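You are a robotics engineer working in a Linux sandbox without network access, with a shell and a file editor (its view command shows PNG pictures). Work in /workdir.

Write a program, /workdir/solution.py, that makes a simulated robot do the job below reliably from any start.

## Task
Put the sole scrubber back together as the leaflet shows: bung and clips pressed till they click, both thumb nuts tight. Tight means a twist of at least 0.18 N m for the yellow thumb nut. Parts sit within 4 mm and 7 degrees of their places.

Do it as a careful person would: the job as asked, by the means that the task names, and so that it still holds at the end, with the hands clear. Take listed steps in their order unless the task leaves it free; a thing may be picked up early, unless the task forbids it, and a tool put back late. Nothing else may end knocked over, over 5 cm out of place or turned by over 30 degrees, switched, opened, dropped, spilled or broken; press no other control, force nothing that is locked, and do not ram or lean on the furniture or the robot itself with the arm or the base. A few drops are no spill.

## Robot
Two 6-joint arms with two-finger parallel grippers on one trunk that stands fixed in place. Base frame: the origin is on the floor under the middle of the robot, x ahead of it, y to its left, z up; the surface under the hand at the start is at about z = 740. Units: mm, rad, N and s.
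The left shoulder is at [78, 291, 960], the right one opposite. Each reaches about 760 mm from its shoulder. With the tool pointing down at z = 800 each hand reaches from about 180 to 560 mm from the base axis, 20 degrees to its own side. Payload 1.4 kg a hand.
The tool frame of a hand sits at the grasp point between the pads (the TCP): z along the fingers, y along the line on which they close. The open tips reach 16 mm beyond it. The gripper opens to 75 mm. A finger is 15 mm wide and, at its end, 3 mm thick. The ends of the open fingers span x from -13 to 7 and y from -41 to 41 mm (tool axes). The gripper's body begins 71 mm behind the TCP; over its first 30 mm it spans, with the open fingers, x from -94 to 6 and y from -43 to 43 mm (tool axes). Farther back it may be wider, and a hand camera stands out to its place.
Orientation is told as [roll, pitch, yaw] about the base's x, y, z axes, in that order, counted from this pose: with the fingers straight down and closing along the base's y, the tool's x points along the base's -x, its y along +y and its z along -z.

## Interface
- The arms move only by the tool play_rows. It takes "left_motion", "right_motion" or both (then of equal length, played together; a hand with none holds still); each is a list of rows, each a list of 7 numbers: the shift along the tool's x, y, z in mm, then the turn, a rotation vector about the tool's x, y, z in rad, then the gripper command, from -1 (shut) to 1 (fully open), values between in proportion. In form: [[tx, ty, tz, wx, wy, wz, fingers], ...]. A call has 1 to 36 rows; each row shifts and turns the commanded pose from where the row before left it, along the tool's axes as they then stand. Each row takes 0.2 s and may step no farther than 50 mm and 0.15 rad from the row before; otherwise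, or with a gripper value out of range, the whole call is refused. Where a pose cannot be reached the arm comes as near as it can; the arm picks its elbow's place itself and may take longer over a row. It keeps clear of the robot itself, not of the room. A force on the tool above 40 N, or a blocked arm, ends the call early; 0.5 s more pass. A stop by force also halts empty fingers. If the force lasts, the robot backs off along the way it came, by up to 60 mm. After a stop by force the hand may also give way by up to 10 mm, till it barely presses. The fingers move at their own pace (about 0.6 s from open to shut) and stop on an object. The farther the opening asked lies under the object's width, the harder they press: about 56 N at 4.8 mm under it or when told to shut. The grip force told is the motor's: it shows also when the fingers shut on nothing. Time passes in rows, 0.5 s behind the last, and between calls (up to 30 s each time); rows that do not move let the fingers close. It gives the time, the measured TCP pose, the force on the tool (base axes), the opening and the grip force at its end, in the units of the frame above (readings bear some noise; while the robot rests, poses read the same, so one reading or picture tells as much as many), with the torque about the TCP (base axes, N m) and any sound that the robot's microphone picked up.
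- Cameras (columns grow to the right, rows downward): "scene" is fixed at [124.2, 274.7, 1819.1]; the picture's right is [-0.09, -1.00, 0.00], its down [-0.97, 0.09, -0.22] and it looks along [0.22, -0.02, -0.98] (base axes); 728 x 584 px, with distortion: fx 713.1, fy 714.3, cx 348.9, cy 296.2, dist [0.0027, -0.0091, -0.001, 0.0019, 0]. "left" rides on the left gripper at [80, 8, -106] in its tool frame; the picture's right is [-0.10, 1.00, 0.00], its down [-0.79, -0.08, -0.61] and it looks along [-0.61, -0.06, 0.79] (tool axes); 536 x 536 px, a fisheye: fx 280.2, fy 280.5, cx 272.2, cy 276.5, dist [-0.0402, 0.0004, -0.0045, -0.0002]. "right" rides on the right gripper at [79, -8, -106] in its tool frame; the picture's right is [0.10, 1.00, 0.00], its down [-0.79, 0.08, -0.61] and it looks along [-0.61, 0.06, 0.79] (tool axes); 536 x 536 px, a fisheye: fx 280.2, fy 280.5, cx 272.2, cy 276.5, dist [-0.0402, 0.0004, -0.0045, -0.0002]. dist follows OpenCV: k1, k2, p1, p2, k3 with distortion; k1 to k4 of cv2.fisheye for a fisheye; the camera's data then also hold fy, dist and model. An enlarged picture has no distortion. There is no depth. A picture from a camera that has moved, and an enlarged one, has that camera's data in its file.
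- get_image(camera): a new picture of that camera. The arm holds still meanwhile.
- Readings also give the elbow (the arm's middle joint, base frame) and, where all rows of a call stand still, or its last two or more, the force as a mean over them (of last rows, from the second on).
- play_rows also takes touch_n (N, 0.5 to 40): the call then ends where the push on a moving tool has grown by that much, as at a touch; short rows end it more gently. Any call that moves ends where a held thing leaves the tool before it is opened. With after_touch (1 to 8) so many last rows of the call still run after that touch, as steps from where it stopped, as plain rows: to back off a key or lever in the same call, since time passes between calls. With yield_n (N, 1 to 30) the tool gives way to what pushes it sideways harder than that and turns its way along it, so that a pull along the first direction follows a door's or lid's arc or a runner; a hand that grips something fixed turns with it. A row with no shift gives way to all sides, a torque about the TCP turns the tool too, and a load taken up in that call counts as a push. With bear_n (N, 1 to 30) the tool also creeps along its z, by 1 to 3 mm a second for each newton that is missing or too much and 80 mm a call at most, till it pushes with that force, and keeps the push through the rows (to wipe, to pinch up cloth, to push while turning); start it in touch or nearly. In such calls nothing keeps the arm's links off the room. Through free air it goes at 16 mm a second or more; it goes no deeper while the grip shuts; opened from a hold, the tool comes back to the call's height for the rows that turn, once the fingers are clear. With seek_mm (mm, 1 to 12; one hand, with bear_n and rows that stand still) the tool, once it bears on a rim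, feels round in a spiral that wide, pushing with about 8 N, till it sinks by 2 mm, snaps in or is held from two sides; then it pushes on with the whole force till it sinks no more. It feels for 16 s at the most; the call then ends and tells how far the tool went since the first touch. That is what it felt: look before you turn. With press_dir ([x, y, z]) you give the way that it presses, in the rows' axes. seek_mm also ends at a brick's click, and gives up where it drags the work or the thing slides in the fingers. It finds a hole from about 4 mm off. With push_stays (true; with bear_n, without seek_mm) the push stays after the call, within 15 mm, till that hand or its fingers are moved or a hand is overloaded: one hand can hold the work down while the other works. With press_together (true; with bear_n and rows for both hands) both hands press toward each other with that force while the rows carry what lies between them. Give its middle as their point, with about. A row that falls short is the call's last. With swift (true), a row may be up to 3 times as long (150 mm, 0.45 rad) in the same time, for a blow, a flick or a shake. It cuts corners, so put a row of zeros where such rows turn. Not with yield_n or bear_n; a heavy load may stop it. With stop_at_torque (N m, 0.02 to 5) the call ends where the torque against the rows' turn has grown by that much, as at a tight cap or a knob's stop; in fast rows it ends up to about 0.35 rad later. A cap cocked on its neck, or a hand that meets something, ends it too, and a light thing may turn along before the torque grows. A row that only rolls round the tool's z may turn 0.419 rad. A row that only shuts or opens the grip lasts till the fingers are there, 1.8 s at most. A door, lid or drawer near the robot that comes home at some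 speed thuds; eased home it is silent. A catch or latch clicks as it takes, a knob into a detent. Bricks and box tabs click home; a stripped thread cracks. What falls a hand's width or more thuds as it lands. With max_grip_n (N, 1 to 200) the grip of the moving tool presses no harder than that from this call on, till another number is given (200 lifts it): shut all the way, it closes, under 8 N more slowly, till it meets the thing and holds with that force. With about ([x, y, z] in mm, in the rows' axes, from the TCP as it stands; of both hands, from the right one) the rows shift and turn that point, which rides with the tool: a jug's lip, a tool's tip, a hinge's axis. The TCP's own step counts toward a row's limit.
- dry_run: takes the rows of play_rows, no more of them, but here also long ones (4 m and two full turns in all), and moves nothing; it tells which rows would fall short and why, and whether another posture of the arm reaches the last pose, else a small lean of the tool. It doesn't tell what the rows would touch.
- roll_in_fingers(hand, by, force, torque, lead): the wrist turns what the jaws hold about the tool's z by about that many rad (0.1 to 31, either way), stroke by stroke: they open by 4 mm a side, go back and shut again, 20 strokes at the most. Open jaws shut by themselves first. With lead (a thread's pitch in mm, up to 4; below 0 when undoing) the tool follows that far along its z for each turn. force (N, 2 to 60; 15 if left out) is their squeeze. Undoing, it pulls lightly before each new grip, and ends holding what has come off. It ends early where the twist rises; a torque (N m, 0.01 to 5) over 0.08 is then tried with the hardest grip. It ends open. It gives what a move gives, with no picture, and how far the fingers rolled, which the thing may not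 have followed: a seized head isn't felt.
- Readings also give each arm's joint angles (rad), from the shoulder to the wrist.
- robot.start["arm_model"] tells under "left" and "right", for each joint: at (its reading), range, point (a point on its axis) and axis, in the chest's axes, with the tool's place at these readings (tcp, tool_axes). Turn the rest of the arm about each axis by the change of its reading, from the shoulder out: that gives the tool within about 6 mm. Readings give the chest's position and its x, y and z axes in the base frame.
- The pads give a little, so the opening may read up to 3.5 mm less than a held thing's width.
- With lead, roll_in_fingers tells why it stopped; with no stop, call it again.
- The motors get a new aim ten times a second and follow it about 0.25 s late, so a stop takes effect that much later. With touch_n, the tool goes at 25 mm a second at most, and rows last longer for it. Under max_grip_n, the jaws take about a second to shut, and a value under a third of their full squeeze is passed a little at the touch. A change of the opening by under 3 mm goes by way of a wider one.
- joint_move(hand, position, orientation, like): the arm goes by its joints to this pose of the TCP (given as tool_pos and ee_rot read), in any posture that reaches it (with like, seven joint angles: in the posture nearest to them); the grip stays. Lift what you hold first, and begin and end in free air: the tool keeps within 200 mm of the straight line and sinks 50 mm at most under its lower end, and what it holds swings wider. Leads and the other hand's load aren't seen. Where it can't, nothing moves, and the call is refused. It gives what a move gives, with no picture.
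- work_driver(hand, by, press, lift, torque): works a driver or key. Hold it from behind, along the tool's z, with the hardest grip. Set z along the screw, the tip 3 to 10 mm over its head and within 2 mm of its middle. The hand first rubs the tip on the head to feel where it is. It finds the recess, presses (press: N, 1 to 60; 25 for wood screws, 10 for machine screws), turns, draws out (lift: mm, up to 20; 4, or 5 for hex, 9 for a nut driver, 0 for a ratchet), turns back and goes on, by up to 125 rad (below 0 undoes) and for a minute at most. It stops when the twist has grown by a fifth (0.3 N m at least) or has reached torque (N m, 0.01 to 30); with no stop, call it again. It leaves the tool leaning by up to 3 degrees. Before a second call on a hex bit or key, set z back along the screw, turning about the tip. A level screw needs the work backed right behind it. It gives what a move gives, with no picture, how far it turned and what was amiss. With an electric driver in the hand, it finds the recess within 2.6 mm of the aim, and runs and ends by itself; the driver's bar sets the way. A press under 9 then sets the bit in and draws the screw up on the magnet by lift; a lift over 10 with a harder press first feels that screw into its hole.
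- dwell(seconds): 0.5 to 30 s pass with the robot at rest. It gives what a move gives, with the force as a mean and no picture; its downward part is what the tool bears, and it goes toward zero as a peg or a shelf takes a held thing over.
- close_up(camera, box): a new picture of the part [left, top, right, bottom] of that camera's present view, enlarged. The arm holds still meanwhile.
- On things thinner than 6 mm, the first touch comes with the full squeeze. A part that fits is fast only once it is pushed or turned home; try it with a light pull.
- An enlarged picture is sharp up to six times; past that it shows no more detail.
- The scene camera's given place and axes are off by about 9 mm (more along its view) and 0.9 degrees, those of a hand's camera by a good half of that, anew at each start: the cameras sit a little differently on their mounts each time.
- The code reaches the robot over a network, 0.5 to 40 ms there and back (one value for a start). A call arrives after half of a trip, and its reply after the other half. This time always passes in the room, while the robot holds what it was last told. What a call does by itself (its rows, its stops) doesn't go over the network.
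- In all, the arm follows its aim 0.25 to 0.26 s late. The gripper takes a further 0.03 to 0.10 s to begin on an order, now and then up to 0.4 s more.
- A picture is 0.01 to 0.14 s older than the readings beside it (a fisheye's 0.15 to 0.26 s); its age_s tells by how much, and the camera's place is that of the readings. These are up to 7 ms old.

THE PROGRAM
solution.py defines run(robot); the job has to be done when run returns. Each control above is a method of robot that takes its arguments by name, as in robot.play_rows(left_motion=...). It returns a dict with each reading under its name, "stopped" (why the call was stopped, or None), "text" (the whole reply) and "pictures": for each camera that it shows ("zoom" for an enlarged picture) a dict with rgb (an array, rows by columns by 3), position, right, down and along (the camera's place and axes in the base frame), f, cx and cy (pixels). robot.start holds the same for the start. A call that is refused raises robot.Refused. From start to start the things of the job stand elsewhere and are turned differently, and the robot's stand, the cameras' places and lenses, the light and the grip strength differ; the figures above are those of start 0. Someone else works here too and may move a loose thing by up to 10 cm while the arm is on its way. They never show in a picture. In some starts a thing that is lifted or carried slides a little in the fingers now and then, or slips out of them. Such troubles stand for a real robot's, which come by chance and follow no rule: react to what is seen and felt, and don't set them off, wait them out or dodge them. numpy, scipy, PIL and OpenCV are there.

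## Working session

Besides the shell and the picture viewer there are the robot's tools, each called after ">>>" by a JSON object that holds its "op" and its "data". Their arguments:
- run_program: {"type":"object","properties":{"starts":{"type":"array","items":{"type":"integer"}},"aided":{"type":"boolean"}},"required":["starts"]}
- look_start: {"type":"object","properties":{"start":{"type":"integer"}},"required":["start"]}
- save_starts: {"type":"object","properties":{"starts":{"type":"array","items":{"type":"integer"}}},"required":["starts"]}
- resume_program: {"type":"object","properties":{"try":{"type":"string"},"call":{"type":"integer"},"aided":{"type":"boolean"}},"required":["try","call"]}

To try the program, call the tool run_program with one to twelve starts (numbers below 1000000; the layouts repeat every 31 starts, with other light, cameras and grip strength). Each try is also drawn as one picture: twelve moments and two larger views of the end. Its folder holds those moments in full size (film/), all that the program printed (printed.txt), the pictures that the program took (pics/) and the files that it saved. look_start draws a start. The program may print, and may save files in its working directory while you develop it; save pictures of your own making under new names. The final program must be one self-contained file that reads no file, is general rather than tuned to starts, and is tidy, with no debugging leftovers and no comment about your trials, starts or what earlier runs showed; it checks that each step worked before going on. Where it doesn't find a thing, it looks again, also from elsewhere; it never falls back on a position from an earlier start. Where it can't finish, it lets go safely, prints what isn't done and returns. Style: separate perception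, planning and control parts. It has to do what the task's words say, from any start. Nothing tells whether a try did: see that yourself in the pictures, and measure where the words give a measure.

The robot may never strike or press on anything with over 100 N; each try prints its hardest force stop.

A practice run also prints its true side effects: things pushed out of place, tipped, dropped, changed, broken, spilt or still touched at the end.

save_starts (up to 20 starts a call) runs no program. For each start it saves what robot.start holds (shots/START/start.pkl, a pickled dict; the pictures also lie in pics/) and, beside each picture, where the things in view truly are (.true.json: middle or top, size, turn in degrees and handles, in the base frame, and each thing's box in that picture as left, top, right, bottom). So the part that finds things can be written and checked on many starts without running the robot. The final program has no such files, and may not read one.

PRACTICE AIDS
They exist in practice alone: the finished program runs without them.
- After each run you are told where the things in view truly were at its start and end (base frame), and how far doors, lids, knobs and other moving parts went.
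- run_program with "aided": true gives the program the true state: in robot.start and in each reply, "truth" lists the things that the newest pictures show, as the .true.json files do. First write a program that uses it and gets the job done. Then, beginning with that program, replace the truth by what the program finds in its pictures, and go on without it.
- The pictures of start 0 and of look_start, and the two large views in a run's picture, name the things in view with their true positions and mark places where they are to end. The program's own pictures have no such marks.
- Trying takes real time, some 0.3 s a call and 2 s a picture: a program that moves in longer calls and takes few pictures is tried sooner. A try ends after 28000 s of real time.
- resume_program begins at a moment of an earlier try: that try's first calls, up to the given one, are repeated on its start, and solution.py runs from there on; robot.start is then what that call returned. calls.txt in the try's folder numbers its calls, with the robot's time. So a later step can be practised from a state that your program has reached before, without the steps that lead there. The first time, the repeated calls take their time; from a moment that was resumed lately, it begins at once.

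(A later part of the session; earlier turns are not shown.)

View /workdir/tmp/m.jpg

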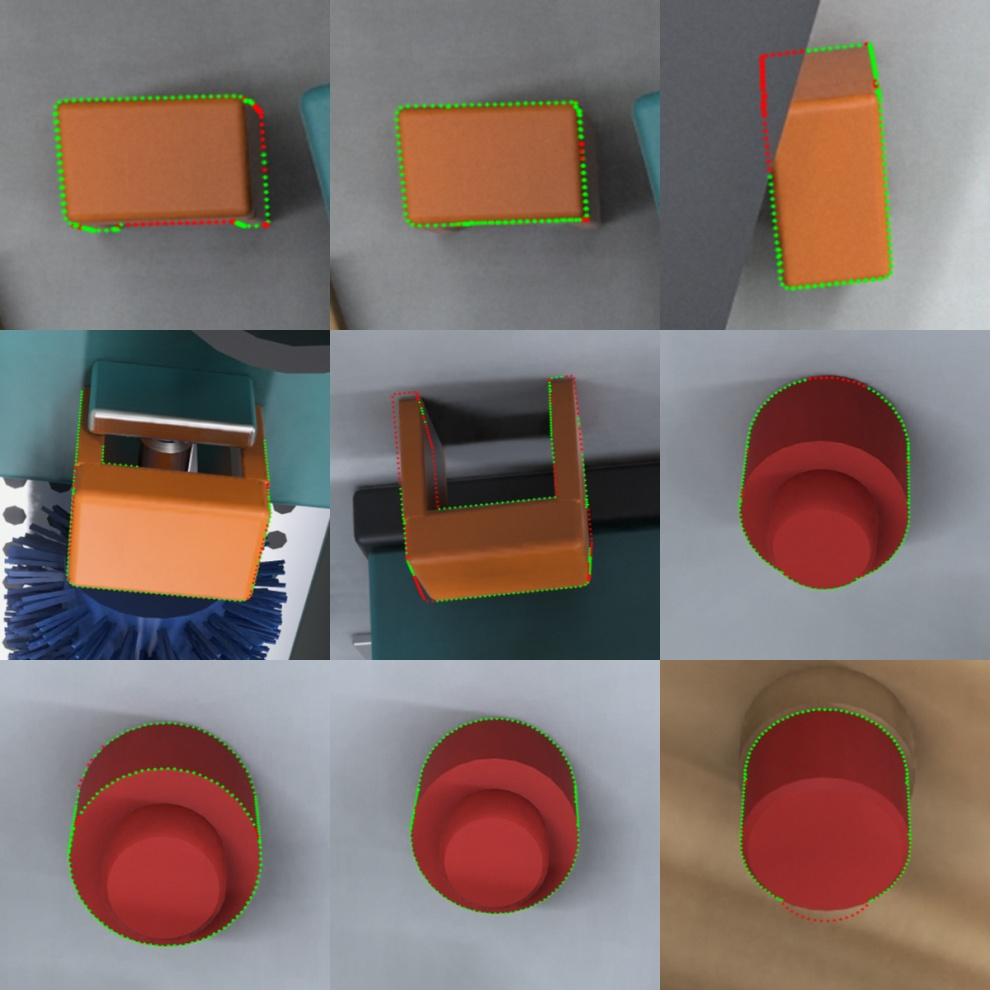

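```bash
cd /workdir; wc -l src/*; python3 chk.py
```

```text
   177 src/a_geom.py
    88 src/b_arm.py
    96 src/c_solids.py
   359 src/e_track.py
   220 src/f_models.py
   133 src/g_calib.py
   290 src/h_find.py
   607 src/p_plan.py
   232 src/r_control.py
   175 src/s_survey.py
   225 src/t_handle.py
    78 src/u_nuts.py
   107 src/z_main.py
  2787 total
unused method View on_level
unused method P persistent_id
unused method P reducer_override
unused method U persistent_load
undefined []
unused ['BRUSH', 'BUNG', 'layout_of', 'restore', 'true_of']
long lines 28 373
```

```bash
cd /workdir; cat src/t_handle.py
```

```text
# =============================================================================
# Control: taking and setting parts
# =============================================================================

TAPS_PER_LOOK = 4
LIGHT_PUSH, DRAG_PUSH = 3.0, 4.5
CLIP_INSET, CLIP_OUTSET = 2.3, 2.5


def outward_of(kind, seat):
    """The way from a clip's seat to its end plate; no way for other parts."""
    return vec(np.sign(seat.p[0]) * (kind is CLIP), 0, 0)


class Handler(Station):
    """Takes parts from the table and sets them into their seats."""

    def study(self, arm, thing):
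        """Looks closely at a loose thing; gives it as it lies now, or None if it is gone."""
        world, kind = self.world, thing.kind
        screens = world.screens() + world.bodies(thing)
        capture = self.look(arm)
        level = max(world.level_at(thing.middle), thing.pose(kind.corners)[:, 2].min() - 4)
        seen = identify([self.calibration.shot(capture).behind(screens)], kind, thing.middle, level, 14)
        note("study", kind.name, round(seen.score, 2), seen.middle - thing.middle)  #DEV
        world.loose.remove(thing)
        if seen.score > 0.6:
            zoom = self.zoom(capture, seen.pose(kind.corners)).behind(screens)
            fit = fit_any_rest(zoom, kind, [seen.pose, thing.pose], level)
            show_part("rest", zoom, kind, fit, seen.pose)  #DEV
            if fit.share > 0.27:
                world.loose.append(Thing(kind, fit.pose, max(seen.score, 0.9)))
                return world.loose[-1]
        world.doubted.append(thing)
        self.last_seen = thing.middle
        world.take_in([self.calibration.shot(capture).behind(world.screens())], kind)
        return None

    def approach(self, thing, move):
        """Looks at a thing and takes a hand up to it; gives the thing and the move as they are now, or None for either."""
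        arm, skin = self.arms[move.hand], thing.pose(thing.kind.skin[::3])
        hidden = self.planner(thing).share_in_sight(move.start(self.calibration.mounts[arm.hand].p), skin) < 0.6
        if not (hidden and self.look_from_above(skin, thing=thing)):
            self.travel(arm, move.start, opening=move.opening)
        seen = self.study(self.busy, thing)
        if seen is None or np.linalg.norm(seen.middle - thing.middle) > 20:
            return seen, None
        planned, move = move, self.planner(seen).move_again(seen, move, seen.middle - thing.middle)
        if not move:
            return seen, None
        if hidden or move.start.gap(planned.start)[1] > 0.3:
            self.travel(arm, move.start, opening=move.opening)
            self.look(arm)
        near, far = move.along(move.way_in)
        arm.asked = move.opening
        arm.glide([far, near])
        arm.settle(near, PAD, 1.2, tries=2)
        return seen, move

    def drag(self, thing, move):
        """Draws a thing along the table under a fingertip."""
        thing, move = self.approach(thing, move)
        if not move:
            return
        arm, sunk = self.arms[move.hand], -(DRAG_GAP + 2) * UP
        arm.push([move.tool.shifted(sunk)], move.tip, -DRAG_PUSH * UP)
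        first = arm.tool(move.tip)
        note("drag from", first - thing.middle, arm.reply[arm.hand + "_force"])  #DEV
        try:
            arm.push([move.tool.shifted(sunk + move.way_out[-2])], move.tip, -DRAG_PUSH * UP)
        finally:
            thing.pose = thing.pose.shifted((arm.tool(move.tip) - first) * (1, 1, 0))
        note("drag to", arm.tool(move.tip) - first, "of", move.way_out[-2], arm.reply[arm.hand + "_force"])  #DEV
        arm.relax()
        arm.glide([arm.tool.shifted(move.way_out[-1] - move.way_out[-2])])

    def take(self, thing, pick):
        """Picks a thing up; gives it as Held, or None if it wasn't where it was expected or wasn't caught."""
        thing, pick = self.approach(thing, pick)
        if not pick:
            return None
        arm = self.arms[pick.hand]
        arm.glide([pick.tool], 5)
        arm.settle(pick.tool, PAD, 1.2, tries=2)
        note("at part", pick.tool.inv()(arm.tool.p), np.degrees(pick.tool.gap(arm.tool)[1]).round(2))  #DEV
        grip = arm.tool.inv() @ pick.tool @ pick.held.grip
        if pick.tool.gap(arm.tool)[0] < 4:
            arm.grip(0)
            note("gripped", arm.opening, "of", pick.held.width, pick.tool.inv()(arm.tool.p), arm.reply[arm.hand + "_grasp_force"])  #DEV
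        if not -5 < arm.opening - pick.held.width < 2:
            self.world.in_vain.append(pick.tool)
            arm.grip(pick.opening)
            arm.relax()
            arm.glide(pick.along(pick.way_in))
            return None
        self.world.loose.remove(thing)
        self.held = dataclasses.replace(pick.held, grip=grip.shifted((0, -grip(thing.kind.middle)[1], 0)))
        arm.relax()
        arm.glide(pick.along(pick.way_out))
        return self.held

    def inspect(self, held):
        """Looks at the scrubber and at the held part, and tells how far that part lay from where it was thought to."""
        arm, kind = self.arms[held.hand], held.kind
        capture = self.look(arm, [(kind.body, arm.tool @ held.grip)])
        expected = arm.tool @ held.grip
        zoom = self.zoom(capture, expected(kind.corners)).behind(self.world.screens())
        fit = fit_held(zoom, kind, arm.tool, held.grip)
        show_part("held", zoom, kind, fit, expected, [(SCRUBBER_BODY + [drum(7.4, (-53, -52), centre=(0, WELL_Y))], Pose())])  #DEV
        if fit.share < 0.2:
            return 0.0
        held.grip = arm.tool.inv() @ fit.pose
        distance, angle = kind.gap(expected, fit.pose)
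        return distance + 100 * angle

    def bring(self, held, seat):
        """Carries a part over a seat and sees how it lies; gives the seat as it is best turned for that, or None."""
        arm, kind, hover = self.arms[held.hand], held.kind, None
        for _ in range(3):
            turned, cost = self.planner().best_place(held, seat, hover)
            if cost == np.inf:
                return None
            hover = held.tool_for(turned, hover_height(kind, seat))
            self.travel(arm, hover, held.grip(kind.skin))
            if self.inspect(held) < 12:
                return turned
        return None

    def offset(self, held, seat):
        return self.arms[held.hand].tool(held.grip.p) - seat.p

    def enter_upright(self, held, aim):
        """Lines a held part up just over its opening and lets it a little way in."""
        arm, kind = self.arms[held.hand], held.kind
        arm.glide([held.tool_for(aim, kind.entry + 7)], 8)
        arm.settle(held.tool_for(aim, kind.entry + 3.5), held.grip.p, 0.6, 3, max(kind.shape.size / 2, 50))
        state(self, arm, held, aim, "settled")  #DEV
        arm.feel_along([held.tool_for(aim, min(kind.entry - 8, kind.inside - 4))], 2.5)

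    def enter_by_corner(self, held, aim):
        """Dips a corner of a close-fitting plate into its opening, slides it against both walls and levels it there."""
        arm, mouth, half = self.arms[held.hand], aim.shifted(UP * held.kind.entry), held.kind.corners.max(axis=0) * (1, 1, 0)
        ways = []
        for side in grid((-1, 1), (-1, 1), [0]):
            leaning = mouth.turned(np.cross(UP, side * 4 / (half + UP)), mouth.p + side * half)
            poses = [leaning.shifted(side * along + UP * z) for along, z in ((-2.5, 9), (-2.5, 4), (-2.5, -4), (6, -4))]
            ways.append([held.tool_for(pose) for pose in (*poses, mouth.shifted(side * 6 - UP * 12))])
        over, near, *inward = ways[self.planner().costs(arm.hand, ways, held.width).argmin()]
        arm.glide([over], 8)
        arm.settle(near, held.grip.p, 0.7, 3, 100)
        state(self, arm, held, aim, "settled")  #DEV
        arm.feel_along(inward, 3)

    def press_home(self, held, seat):
        """Presses a part that is in its opening down, a clip along its end plate, and tells whether it went home."""
        arm, kind, outward = self.arms[held.hand], held.kind, outward_of(held.kind, seat)
        aim = seat.shifted(CLIP_OUTSET * outward)
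        way = [held.tool_for(aim, self.offset(held, seat)[2])] if outward.any() else []
        arm.sounds.clear()
        with contextlib.suppress(Stopped):
            for force in (LIGHT_PUSH, *kind.forces):
                arm.push([*way, held.tool_for(aim)], held.grip.p, 1.5 * outward - force * UP)
                state(self, arm, held, seat, f"pressed {force:.0f}")  #DEV
                way, height = [], self.offset(held, seat)[2]
                if (arm.latched() if kind.clicks else height < 3) or (force > 20 and height > 3):
                    break
        return arm.latched() if kind.clicks else self.offset(held, seat)[2] < min(kind.inside, 12)

    def set_in(self, held, seat, landings):
        """Feels for a seat's opening and takes a part home; notes where it landed in vain, and tells whether it is home."""
        arm, kind = self.arms[held.hand], held.kind
        middle, drift = seat.shifted(-CLIP_INSET * outward_of(kind, seat)), np.zeros(3)
        for _ in range(TAPS_PER_LOOK):
            aim = middle.shifted(next_tap(kind, landings) - drift)
            (self.enter_by_corner if kind is SIEVE else self.enter_upright)(held, aim)
            state(self, arm, held, seat, "entered")  #DEV
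            landing = self.offset(held, middle)
            if landing[2] < kind.inside and self.press_home(held, seat):
                return True
            if kind is not SIEVE:
                drift = (drift + np.clip(landing + middle.p - aim.p, -2, 2) * (1, 1, 0)) / 2
            landings.append(aim.p - middle.p if kind is SIEVE else landing)
            arm.relax()
            arm.feel_along([arm.tool.shifted(UP * (kind.entry + 8 - self.offset(held, seat)[2]))], 6)
            if landing[2] < kind.inside < kind.entry:
                break
        arm.glide([held.tool_for(seat, hover_height(kind, seat))])
        return False

    def let_go(self, held, rise):
        arm = self.arms[held.hand]
        arm.relax(arm.bend_for(held.grip.p, -LIGHT_PUSH * UP * held.kind.clicks))
        arm.grip(self.planner().release_opening(held, arm.tool))
        self.held = None
        arm.glide([arm.tool.shifted(UP * rise)])

    def stopover_for(self, held):
        return self.planner().best_stopover([(0.0, held)], self.world.free_seats(held.kind))[2]

    def set_down(self, held, pose):
        """Sets a held part down on the table, in another pose if it turns out to lie differently in the fingers."""
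        arm, kind = self.arms[held.hand], held.kind
        self.travel(arm, held.tool_for(pose, STOPOVER_HEIGHT), held.grip(kind.skin))
        if self.inspect(held) > 12:
            pose = self.stopover_for(held) or pose
            self.travel(arm, held.tool_for(pose, STOPOVER_HEIGHT), held.grip(kind.skin))
            self.inspect(held)
        arm.glide([held.tool_for(pose, 10)])
        arm.settle(held.tool_for(pose, 6), held.grip.p, 1.5, tries=2)
        arm.feel_along([held.tool_for(pose, -5)], 2.5)
        state(self, arm, held, pose, "set down")  #DEV
        self.world.loose.append(Thing(kind, pose, 1.0))
        self.let_go(held, STOPOVER_HEIGHT + 10)

    def view_seated(self, arm, kind, seat):
        """A fit of a part that should sit in a seat, from where the hand stands."""
        capture = self.look(arm, [(kind.body, seat)])
        others = [(solids, pose) for solids, pose in self.world.screens() if solids is not kind.body]
        zoom = self.zoom(capture, seat(kind.corners)).behind(others)
        fit = fit_seated(zoom, kind, seat)
        show_part("done", zoom, kind, fit, seat)  #DEV
        tell_truth(self, kind)  #DEV
        return fit
```

```bash
cd /workdir; cat src/z_main.py; cat src/s_survey.py
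```

```text
# =============================================================================
# The job
# =============================================================================

ATTEMPTS = 16
LOOKS_PER_GRIP = 3


class Job(Fitter):
    """Puts the parts in, one after the other, and copes with what goes wrong."""

    def mount(self, kind):
        """Gets one more part of a kind into its seat, and a nut tight."""
        world, done = self.world, len(self.world.seated)
        world.in_vain.clear()
        for _ in range(ATTEMPTS):
            with self.guarded():
                if len(world.seated) == done:
                    self.advance(kind)
                if len(world.seated) > done and (kind is not NUT or self.tighten(world.seated[-1][1])):
                    return
        raise Unfinished(f"the {kind.name} would not go into its place")

    def advance(self, kind):
        """Takes a part, unless one is held, and brings it to its seat or to a stopover."""
        if not self.held:
            thing, move, self.goal = self.choose(kind)
            (self.drag if isinstance(move, Drag) else self.take)(thing, move)
        if not self.held:
            return
        if self.goal in kind.seats:
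            self.fit_in(self.held, self.goal)
        else:
            self.set_down(self.held, self.goal)

    def choose(self, kind):
        """The thing to take next, how to take it and where to; what lies on the scrubber comes first."""
        world, seats = self.world, self.world.free_seats(kind)
        for thorough in (False, True):
            if thorough or world.lacks(kind):
                self.search_for(kind, thorough)
            options = []
            for thing in world.candidates(kind)[:len(seats)]:
                cost, pick, goal = self.planner(thing).choose(thing, seats)
                note("PLAN", kind.name, thing.middle, "cost %.1f" % cost, pick and (pick.hand, 'drag' if isinstance(pick, Drag) else 'askew' if pick.askew else round(math.degrees(pick.grasp.tilt)), pick.opening), goal and goal.p)  #DEV
                cost += 20 * (world.level_at(thing.middle) <= BOARD_TOP) + 40 * (world.credit(thing) < 0.7)
                options += [(cost, thing, pick, goal)] if pick else []
            if options:
                return min(options, key=cost_of)[1:]
        raise Unfinished(f"no {kind.name} was found where a hand can take it")

    def fit_in(self, held, seat):
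        """Sets a held part into a seat and lets it go; failing that, makes a place on the table its goal."""
        landings = []
        for _ in range(LOOKS_PER_GRIP):
            grip, turned = held.grip, self.bring(held, seat)
            checkpoint("hover", self)  #DEV
            if turned is None:
                break
            if grip.gap(held.grip)[0] > 1.5:
                landings.clear()
            if self.set_in(held, turned, landings):
                self.world.seated.append((held.kind, seat))
                self.let_go(held, hover_height(held.kind, seat))
                self.confirm(self.arms[held.hand], held.kind, turned)
                return
        self.goal = self.stopover_for(held) or seat

    def confirm(self, arm, kind, seat):
        """Looks whether the part that was set in last sits right, and counts it as loose again if it doesn't."""
        sprung = kind.clicks and not arm.latched()
        fit = self.view_seated(arm, kind, seat)
        if fit.share < 0.25 and self.look_from_above(seat(kind.middle)[None]):
            fit = self.view_seated(self.busy, kind, seat)
        distance, angle = kind.gap(seat, fit.pose)
        if sprung or fit.share > 0.45 and (distance > 4 or angle > math.radians(7)):
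            self.world.seated.pop()
            self.world.loose.append(Thing(kind, fit.pose, 1.0))
        elif fit.share < 0.2 and not kind.clicks:
            self.world.seated.pop()
            self.last_seen = seat.p

    def finish(self):
        """Sets down whatever is still held, and takes the hands clear."""
        for _ in range(3):
            with self.guarded():
                if self.held:
                    pose = self.stopover_for(self.held)
                    self.set_down(self.held, pose) if pose else self.let_go(self.held, 0)
                for arm in self.arms.values():
                    self.park(arm)
                return


def run(robot):
    job, remaining = Job(robot), [kind for kind in STEPS for _ in kind.seats]
    try:
        job.survey()
        while remaining:
            checkpoint("step", job, remaining)  #DEV
            job.mount(remaining[0])
            remaining.pop(0)
    except (Unfinished, Stopped, robot.Refused) as trouble:
        print(f"Stopped early: {trouble}. Not done: {', '.join(kind.name for kind in remaining)}.")
    job.finish()


# =============================================================================
# Control: moving about and looking round
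# =============================================================================

SIGHTS = ((0, 0, -20), (-270, -40, TABLE), (270, -30, TABLE), (110, 150, TABLE), (0, -160, TABLE))
LOOKS_PER_SEARCH = 12


class Unfinished(Exception):
    """The job can't be carried on."""


class Station:
    """The robot at its table: its arms and eyes, and what it has learnt through them."""

    def __init__(self, robot):
        self.robot = robot
        self.calibration = Calibration(robot.start)
        self.world = World()
        self.eyes = Eyes(robot, self.calibration)
        self.arms = {}
        self.arms.update({hand: Arm(robot, hand, self.calibration, self.arms) for hand in HANDS})
        self.parked = set()
        self.busy = self.held = self.goal = self.last_seen = None

    def planner(self, without=None):
        return Planner(self.calibration, self.world, without)

    @contextlib.contextmanager
    def guarded(self):
        """Ends a block where the robot stops, and gets the hand clear."""
        try:
            yield
        except Stopped as stop:
            self.world.in_vain.append(stop.arm.tool)
            with contextlib.suppress(Stopped):
                self.recover(stop.arm)

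    def recover(self, arm):
        """Lifts a hand after a stop, and notes it if its part has slipped out."""
        note("RECOVER", arm.hand, arm.opening, arm.tool.p)  #DEV
        if self.held:
            arm.grip(0)
        if self.held and arm.opening < 0.5 * self.held.width:
            self.last_seen, self.held = arm.tool(self.held.grip.p), None
        if not self.held:
            arm.grip(min(arm.opening + 2 * RELEASE_GAP, WIDE_OPEN))
        arm.glide([arm.tool.shifted(UP * np.clip(STUD_TOP + 30 - arm.tool.p[2], 0, 40))])

    def travel(self, arm, tool, load=None, opening=None):
        """Takes a hand to a pose by a clear way, once the other one is out of it."""
        arm.asked = arm.asked if opening is None else opening
        for other in self.arms.values():
            if other is not arm:
                self.park(other)
        self.parked.discard(arm.hand)
        self.busy = arm
        self.swing_to(arm, tool, load)

    def swing_to(self, arm, tool, load=None):
        way, room = self.planner().route(arm.hand, arm.aim, arm.joints_for([tool])[0], arm.asked, load)
        note("route", arm.hand, len(way), round(room, 2))  #DEV
        arm.swing(way[1:])

    def park(self, arm):
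        if arm.hand not in self.parked:
            self.swing_to(arm, self.planner().parking(arm.hand))
            self.parked.add(arm.hand)

    def look(self, arm, screens=()):
        """A new capture, after the calibration has learnt from it."""
        capture = self.eyes.capture(arm)
        self.sight_scrubber(capture, screens)
        return capture

    def zoom(self, capture, points):
        return self.calibration.shot(self.eyes.close_up(capture, points, 20))

    def sight_scrubber(self, capture, screens=()):
        shot = self.calibration.shot(capture).behind([*self.world.assembled(), *screens])
        fit = fit_scrubber(shot, self.calibration.doubt(capture))
        used = fit.share > 0.6 and fit.amount > (15 if fit.share > 0.8 else 40) and self.calibration.observe(capture, fit)
        show_scrubber(self, capture, shot, fit, used)  #DEV
        return used

    def overview(self):
        """The scene camera's shot, set right by the scrubber where it shows that."""
        shot = self.eyes.overview()
        fit = fit_scrubber(shot.behind(self.world.assembled()), 0.025, 0.01)
        note("overview", round(fit.share, 2), round(fit.amount), fit.pose.twist)  #DEV
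        if fit.share > 0.5:
            shot.view.pose = fit.pose.inv() @ shot.view.pose
        return shot

    def locate_scrubber(self):
        """Finds the scrubber roughly, turning the arms aside for another look if need be. Gives the hands' captures."""
        captures = [self.eyes.capture(arm, self.robot.start["pictures"][hand]) for hand, arm in self.arms.items()]
        shots = [self.eyes.overview(self.robot.start["pictures"]["scene"]), *map(self.calibration.shot, captures)]
        for bearing in (0.3, -0.3, 0.8, None):
            pose, score = max(map(find_scrubber, shots), key=score_of)
            note("scrubber", pose.p, round(math.degrees(pose.yaw)), round(score, 2))  #DEV
            if score > 0.68:
                self.calibration.set_scrubber(pose)
                return captures
            if bearing is None:
                raise Unfinished("the scrubber was not found")
            for arm in self.arms.values():
                foot, yaw = arm.kinematics.foot, bearing * np.sign(arm.kinematics.foot[1])
                tool = tool_pose((*(foot + turn_z(yaw)[:, 0] * 290)[:2], 1050), yaw, 0.3)
                arm.swing([arm.kinematics.joints_of(tool)])
                captures.append(self.eyes.capture(arm))
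            shots = [self.eyes.overview(), *map(self.calibration.shot, captures[-2:])]

    def survey(self):
        """Looks over the table with both hands, sets the calibration right and notes all things."""
        captures = self.locate_scrubber()
        planner = self.planner()
        for hand, arm in self.arms.items():
            for tool in filter(None, (planner.lookout(hand, vec(*sight))[1] for sight in SIGHTS)):
                with self.guarded():
                    self.travel(arm, tool)
                    captures.append(self.eyes.capture(arm))
            with self.guarded():
                self.park(arm)
            captures.append(self.eyes.capture(arm))
            fingers = fit_fingers(self.calibration, [capture for capture in captures if capture.hand == hand])
            note("fingers", hand, round(fingers.share, 2), fingers.pose.twist)  #DEV
            if fingers.share > 0.6:
                self.calibration.set_camera(hand, fingers)
        unused = [capture for capture in sorted(captures, key=self.off_centre) if not self.sight_scrubber(capture)]
        if len(unused) == len(captures):
            raise Unfinished("the scrubber was not seen clearly")
        shots = [self.overview(), *map(self.calibration.shot, captures)]
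        self.world.take_stock(shots)
        show_world(self, shots)  #DEV

    def look_from_above(self, sights, earlier=(), thing=None):
        """Takes a hand, rather the busy one, to where it looks down on some points of a thing; tells whether it did."""
        planner = self.planner(thing)
        options = {arm: planner.lookout(arm.hand, sights.mean(axis=0), sights, earlier) for arm in self.arms.values()}
        arm = min(options, key=lambda arm: options[arm][0] + 0.5 * (arm is not self.busy))
        if options[arm][1]:
            self.travel(arm, options[arm][1], opening=WIDE_OPEN)
        return options[arm][1] is not None

    def search_for(self, kind, thorough):
        """Looks for things of a kind, where they are likeliest first, until none is lacking or else everywhere."""
        world, earlier = self.world, []
        places = world.places()
        chance = self.planner().chance_of_finding(places, self.last_seen)
        for count in range(LOOKS_PER_SEARCH):
            if count == 2 and (thorough or world.lacks(kind)):
                for arm in self.arms.values():
                    self.park(arm)
                world.take_in([self.overview().behind(world.screens())], kind)
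            if not thorough and not world.lacks(kind):
                return
            target = places.reshape(-1, 3)[np.argmax(chance * ndimage.gaussian_filter(chance, 2.5) ** 2)]
            around = np.linalg.norm(places - target, axis=-1) < 65
            sights = places[around & (chance > 0.3 * chance[around].max())] + 4 * UP
            chance[around] *= 0.4
            note("search", kind.name, target, len(sights))  #DEV
            if self.look_from_above(sights, earlier):
                shot = self.calibration.shot(self.look(self.busy)).behind(world.screens())
                earlier.append(shot.eye)
                world.take_in([shot], kind)
                chance *= 1 - 0.85 * shows_well(shot.behind(world.bodies()), places)
                show_world(self, [shot], [kind])  #DEV

    def off_centre(self, capture):
        """The angle between the scrubber and the clearest part of a capture's view."""
        camera, tool = (get(capture.hand, capture.joints) for get in (self.calibration.camera, self.calibration.tool))
        return math.acos(-unit(camera.p) @ tool.R @ CLEAR_SIGHT)
```

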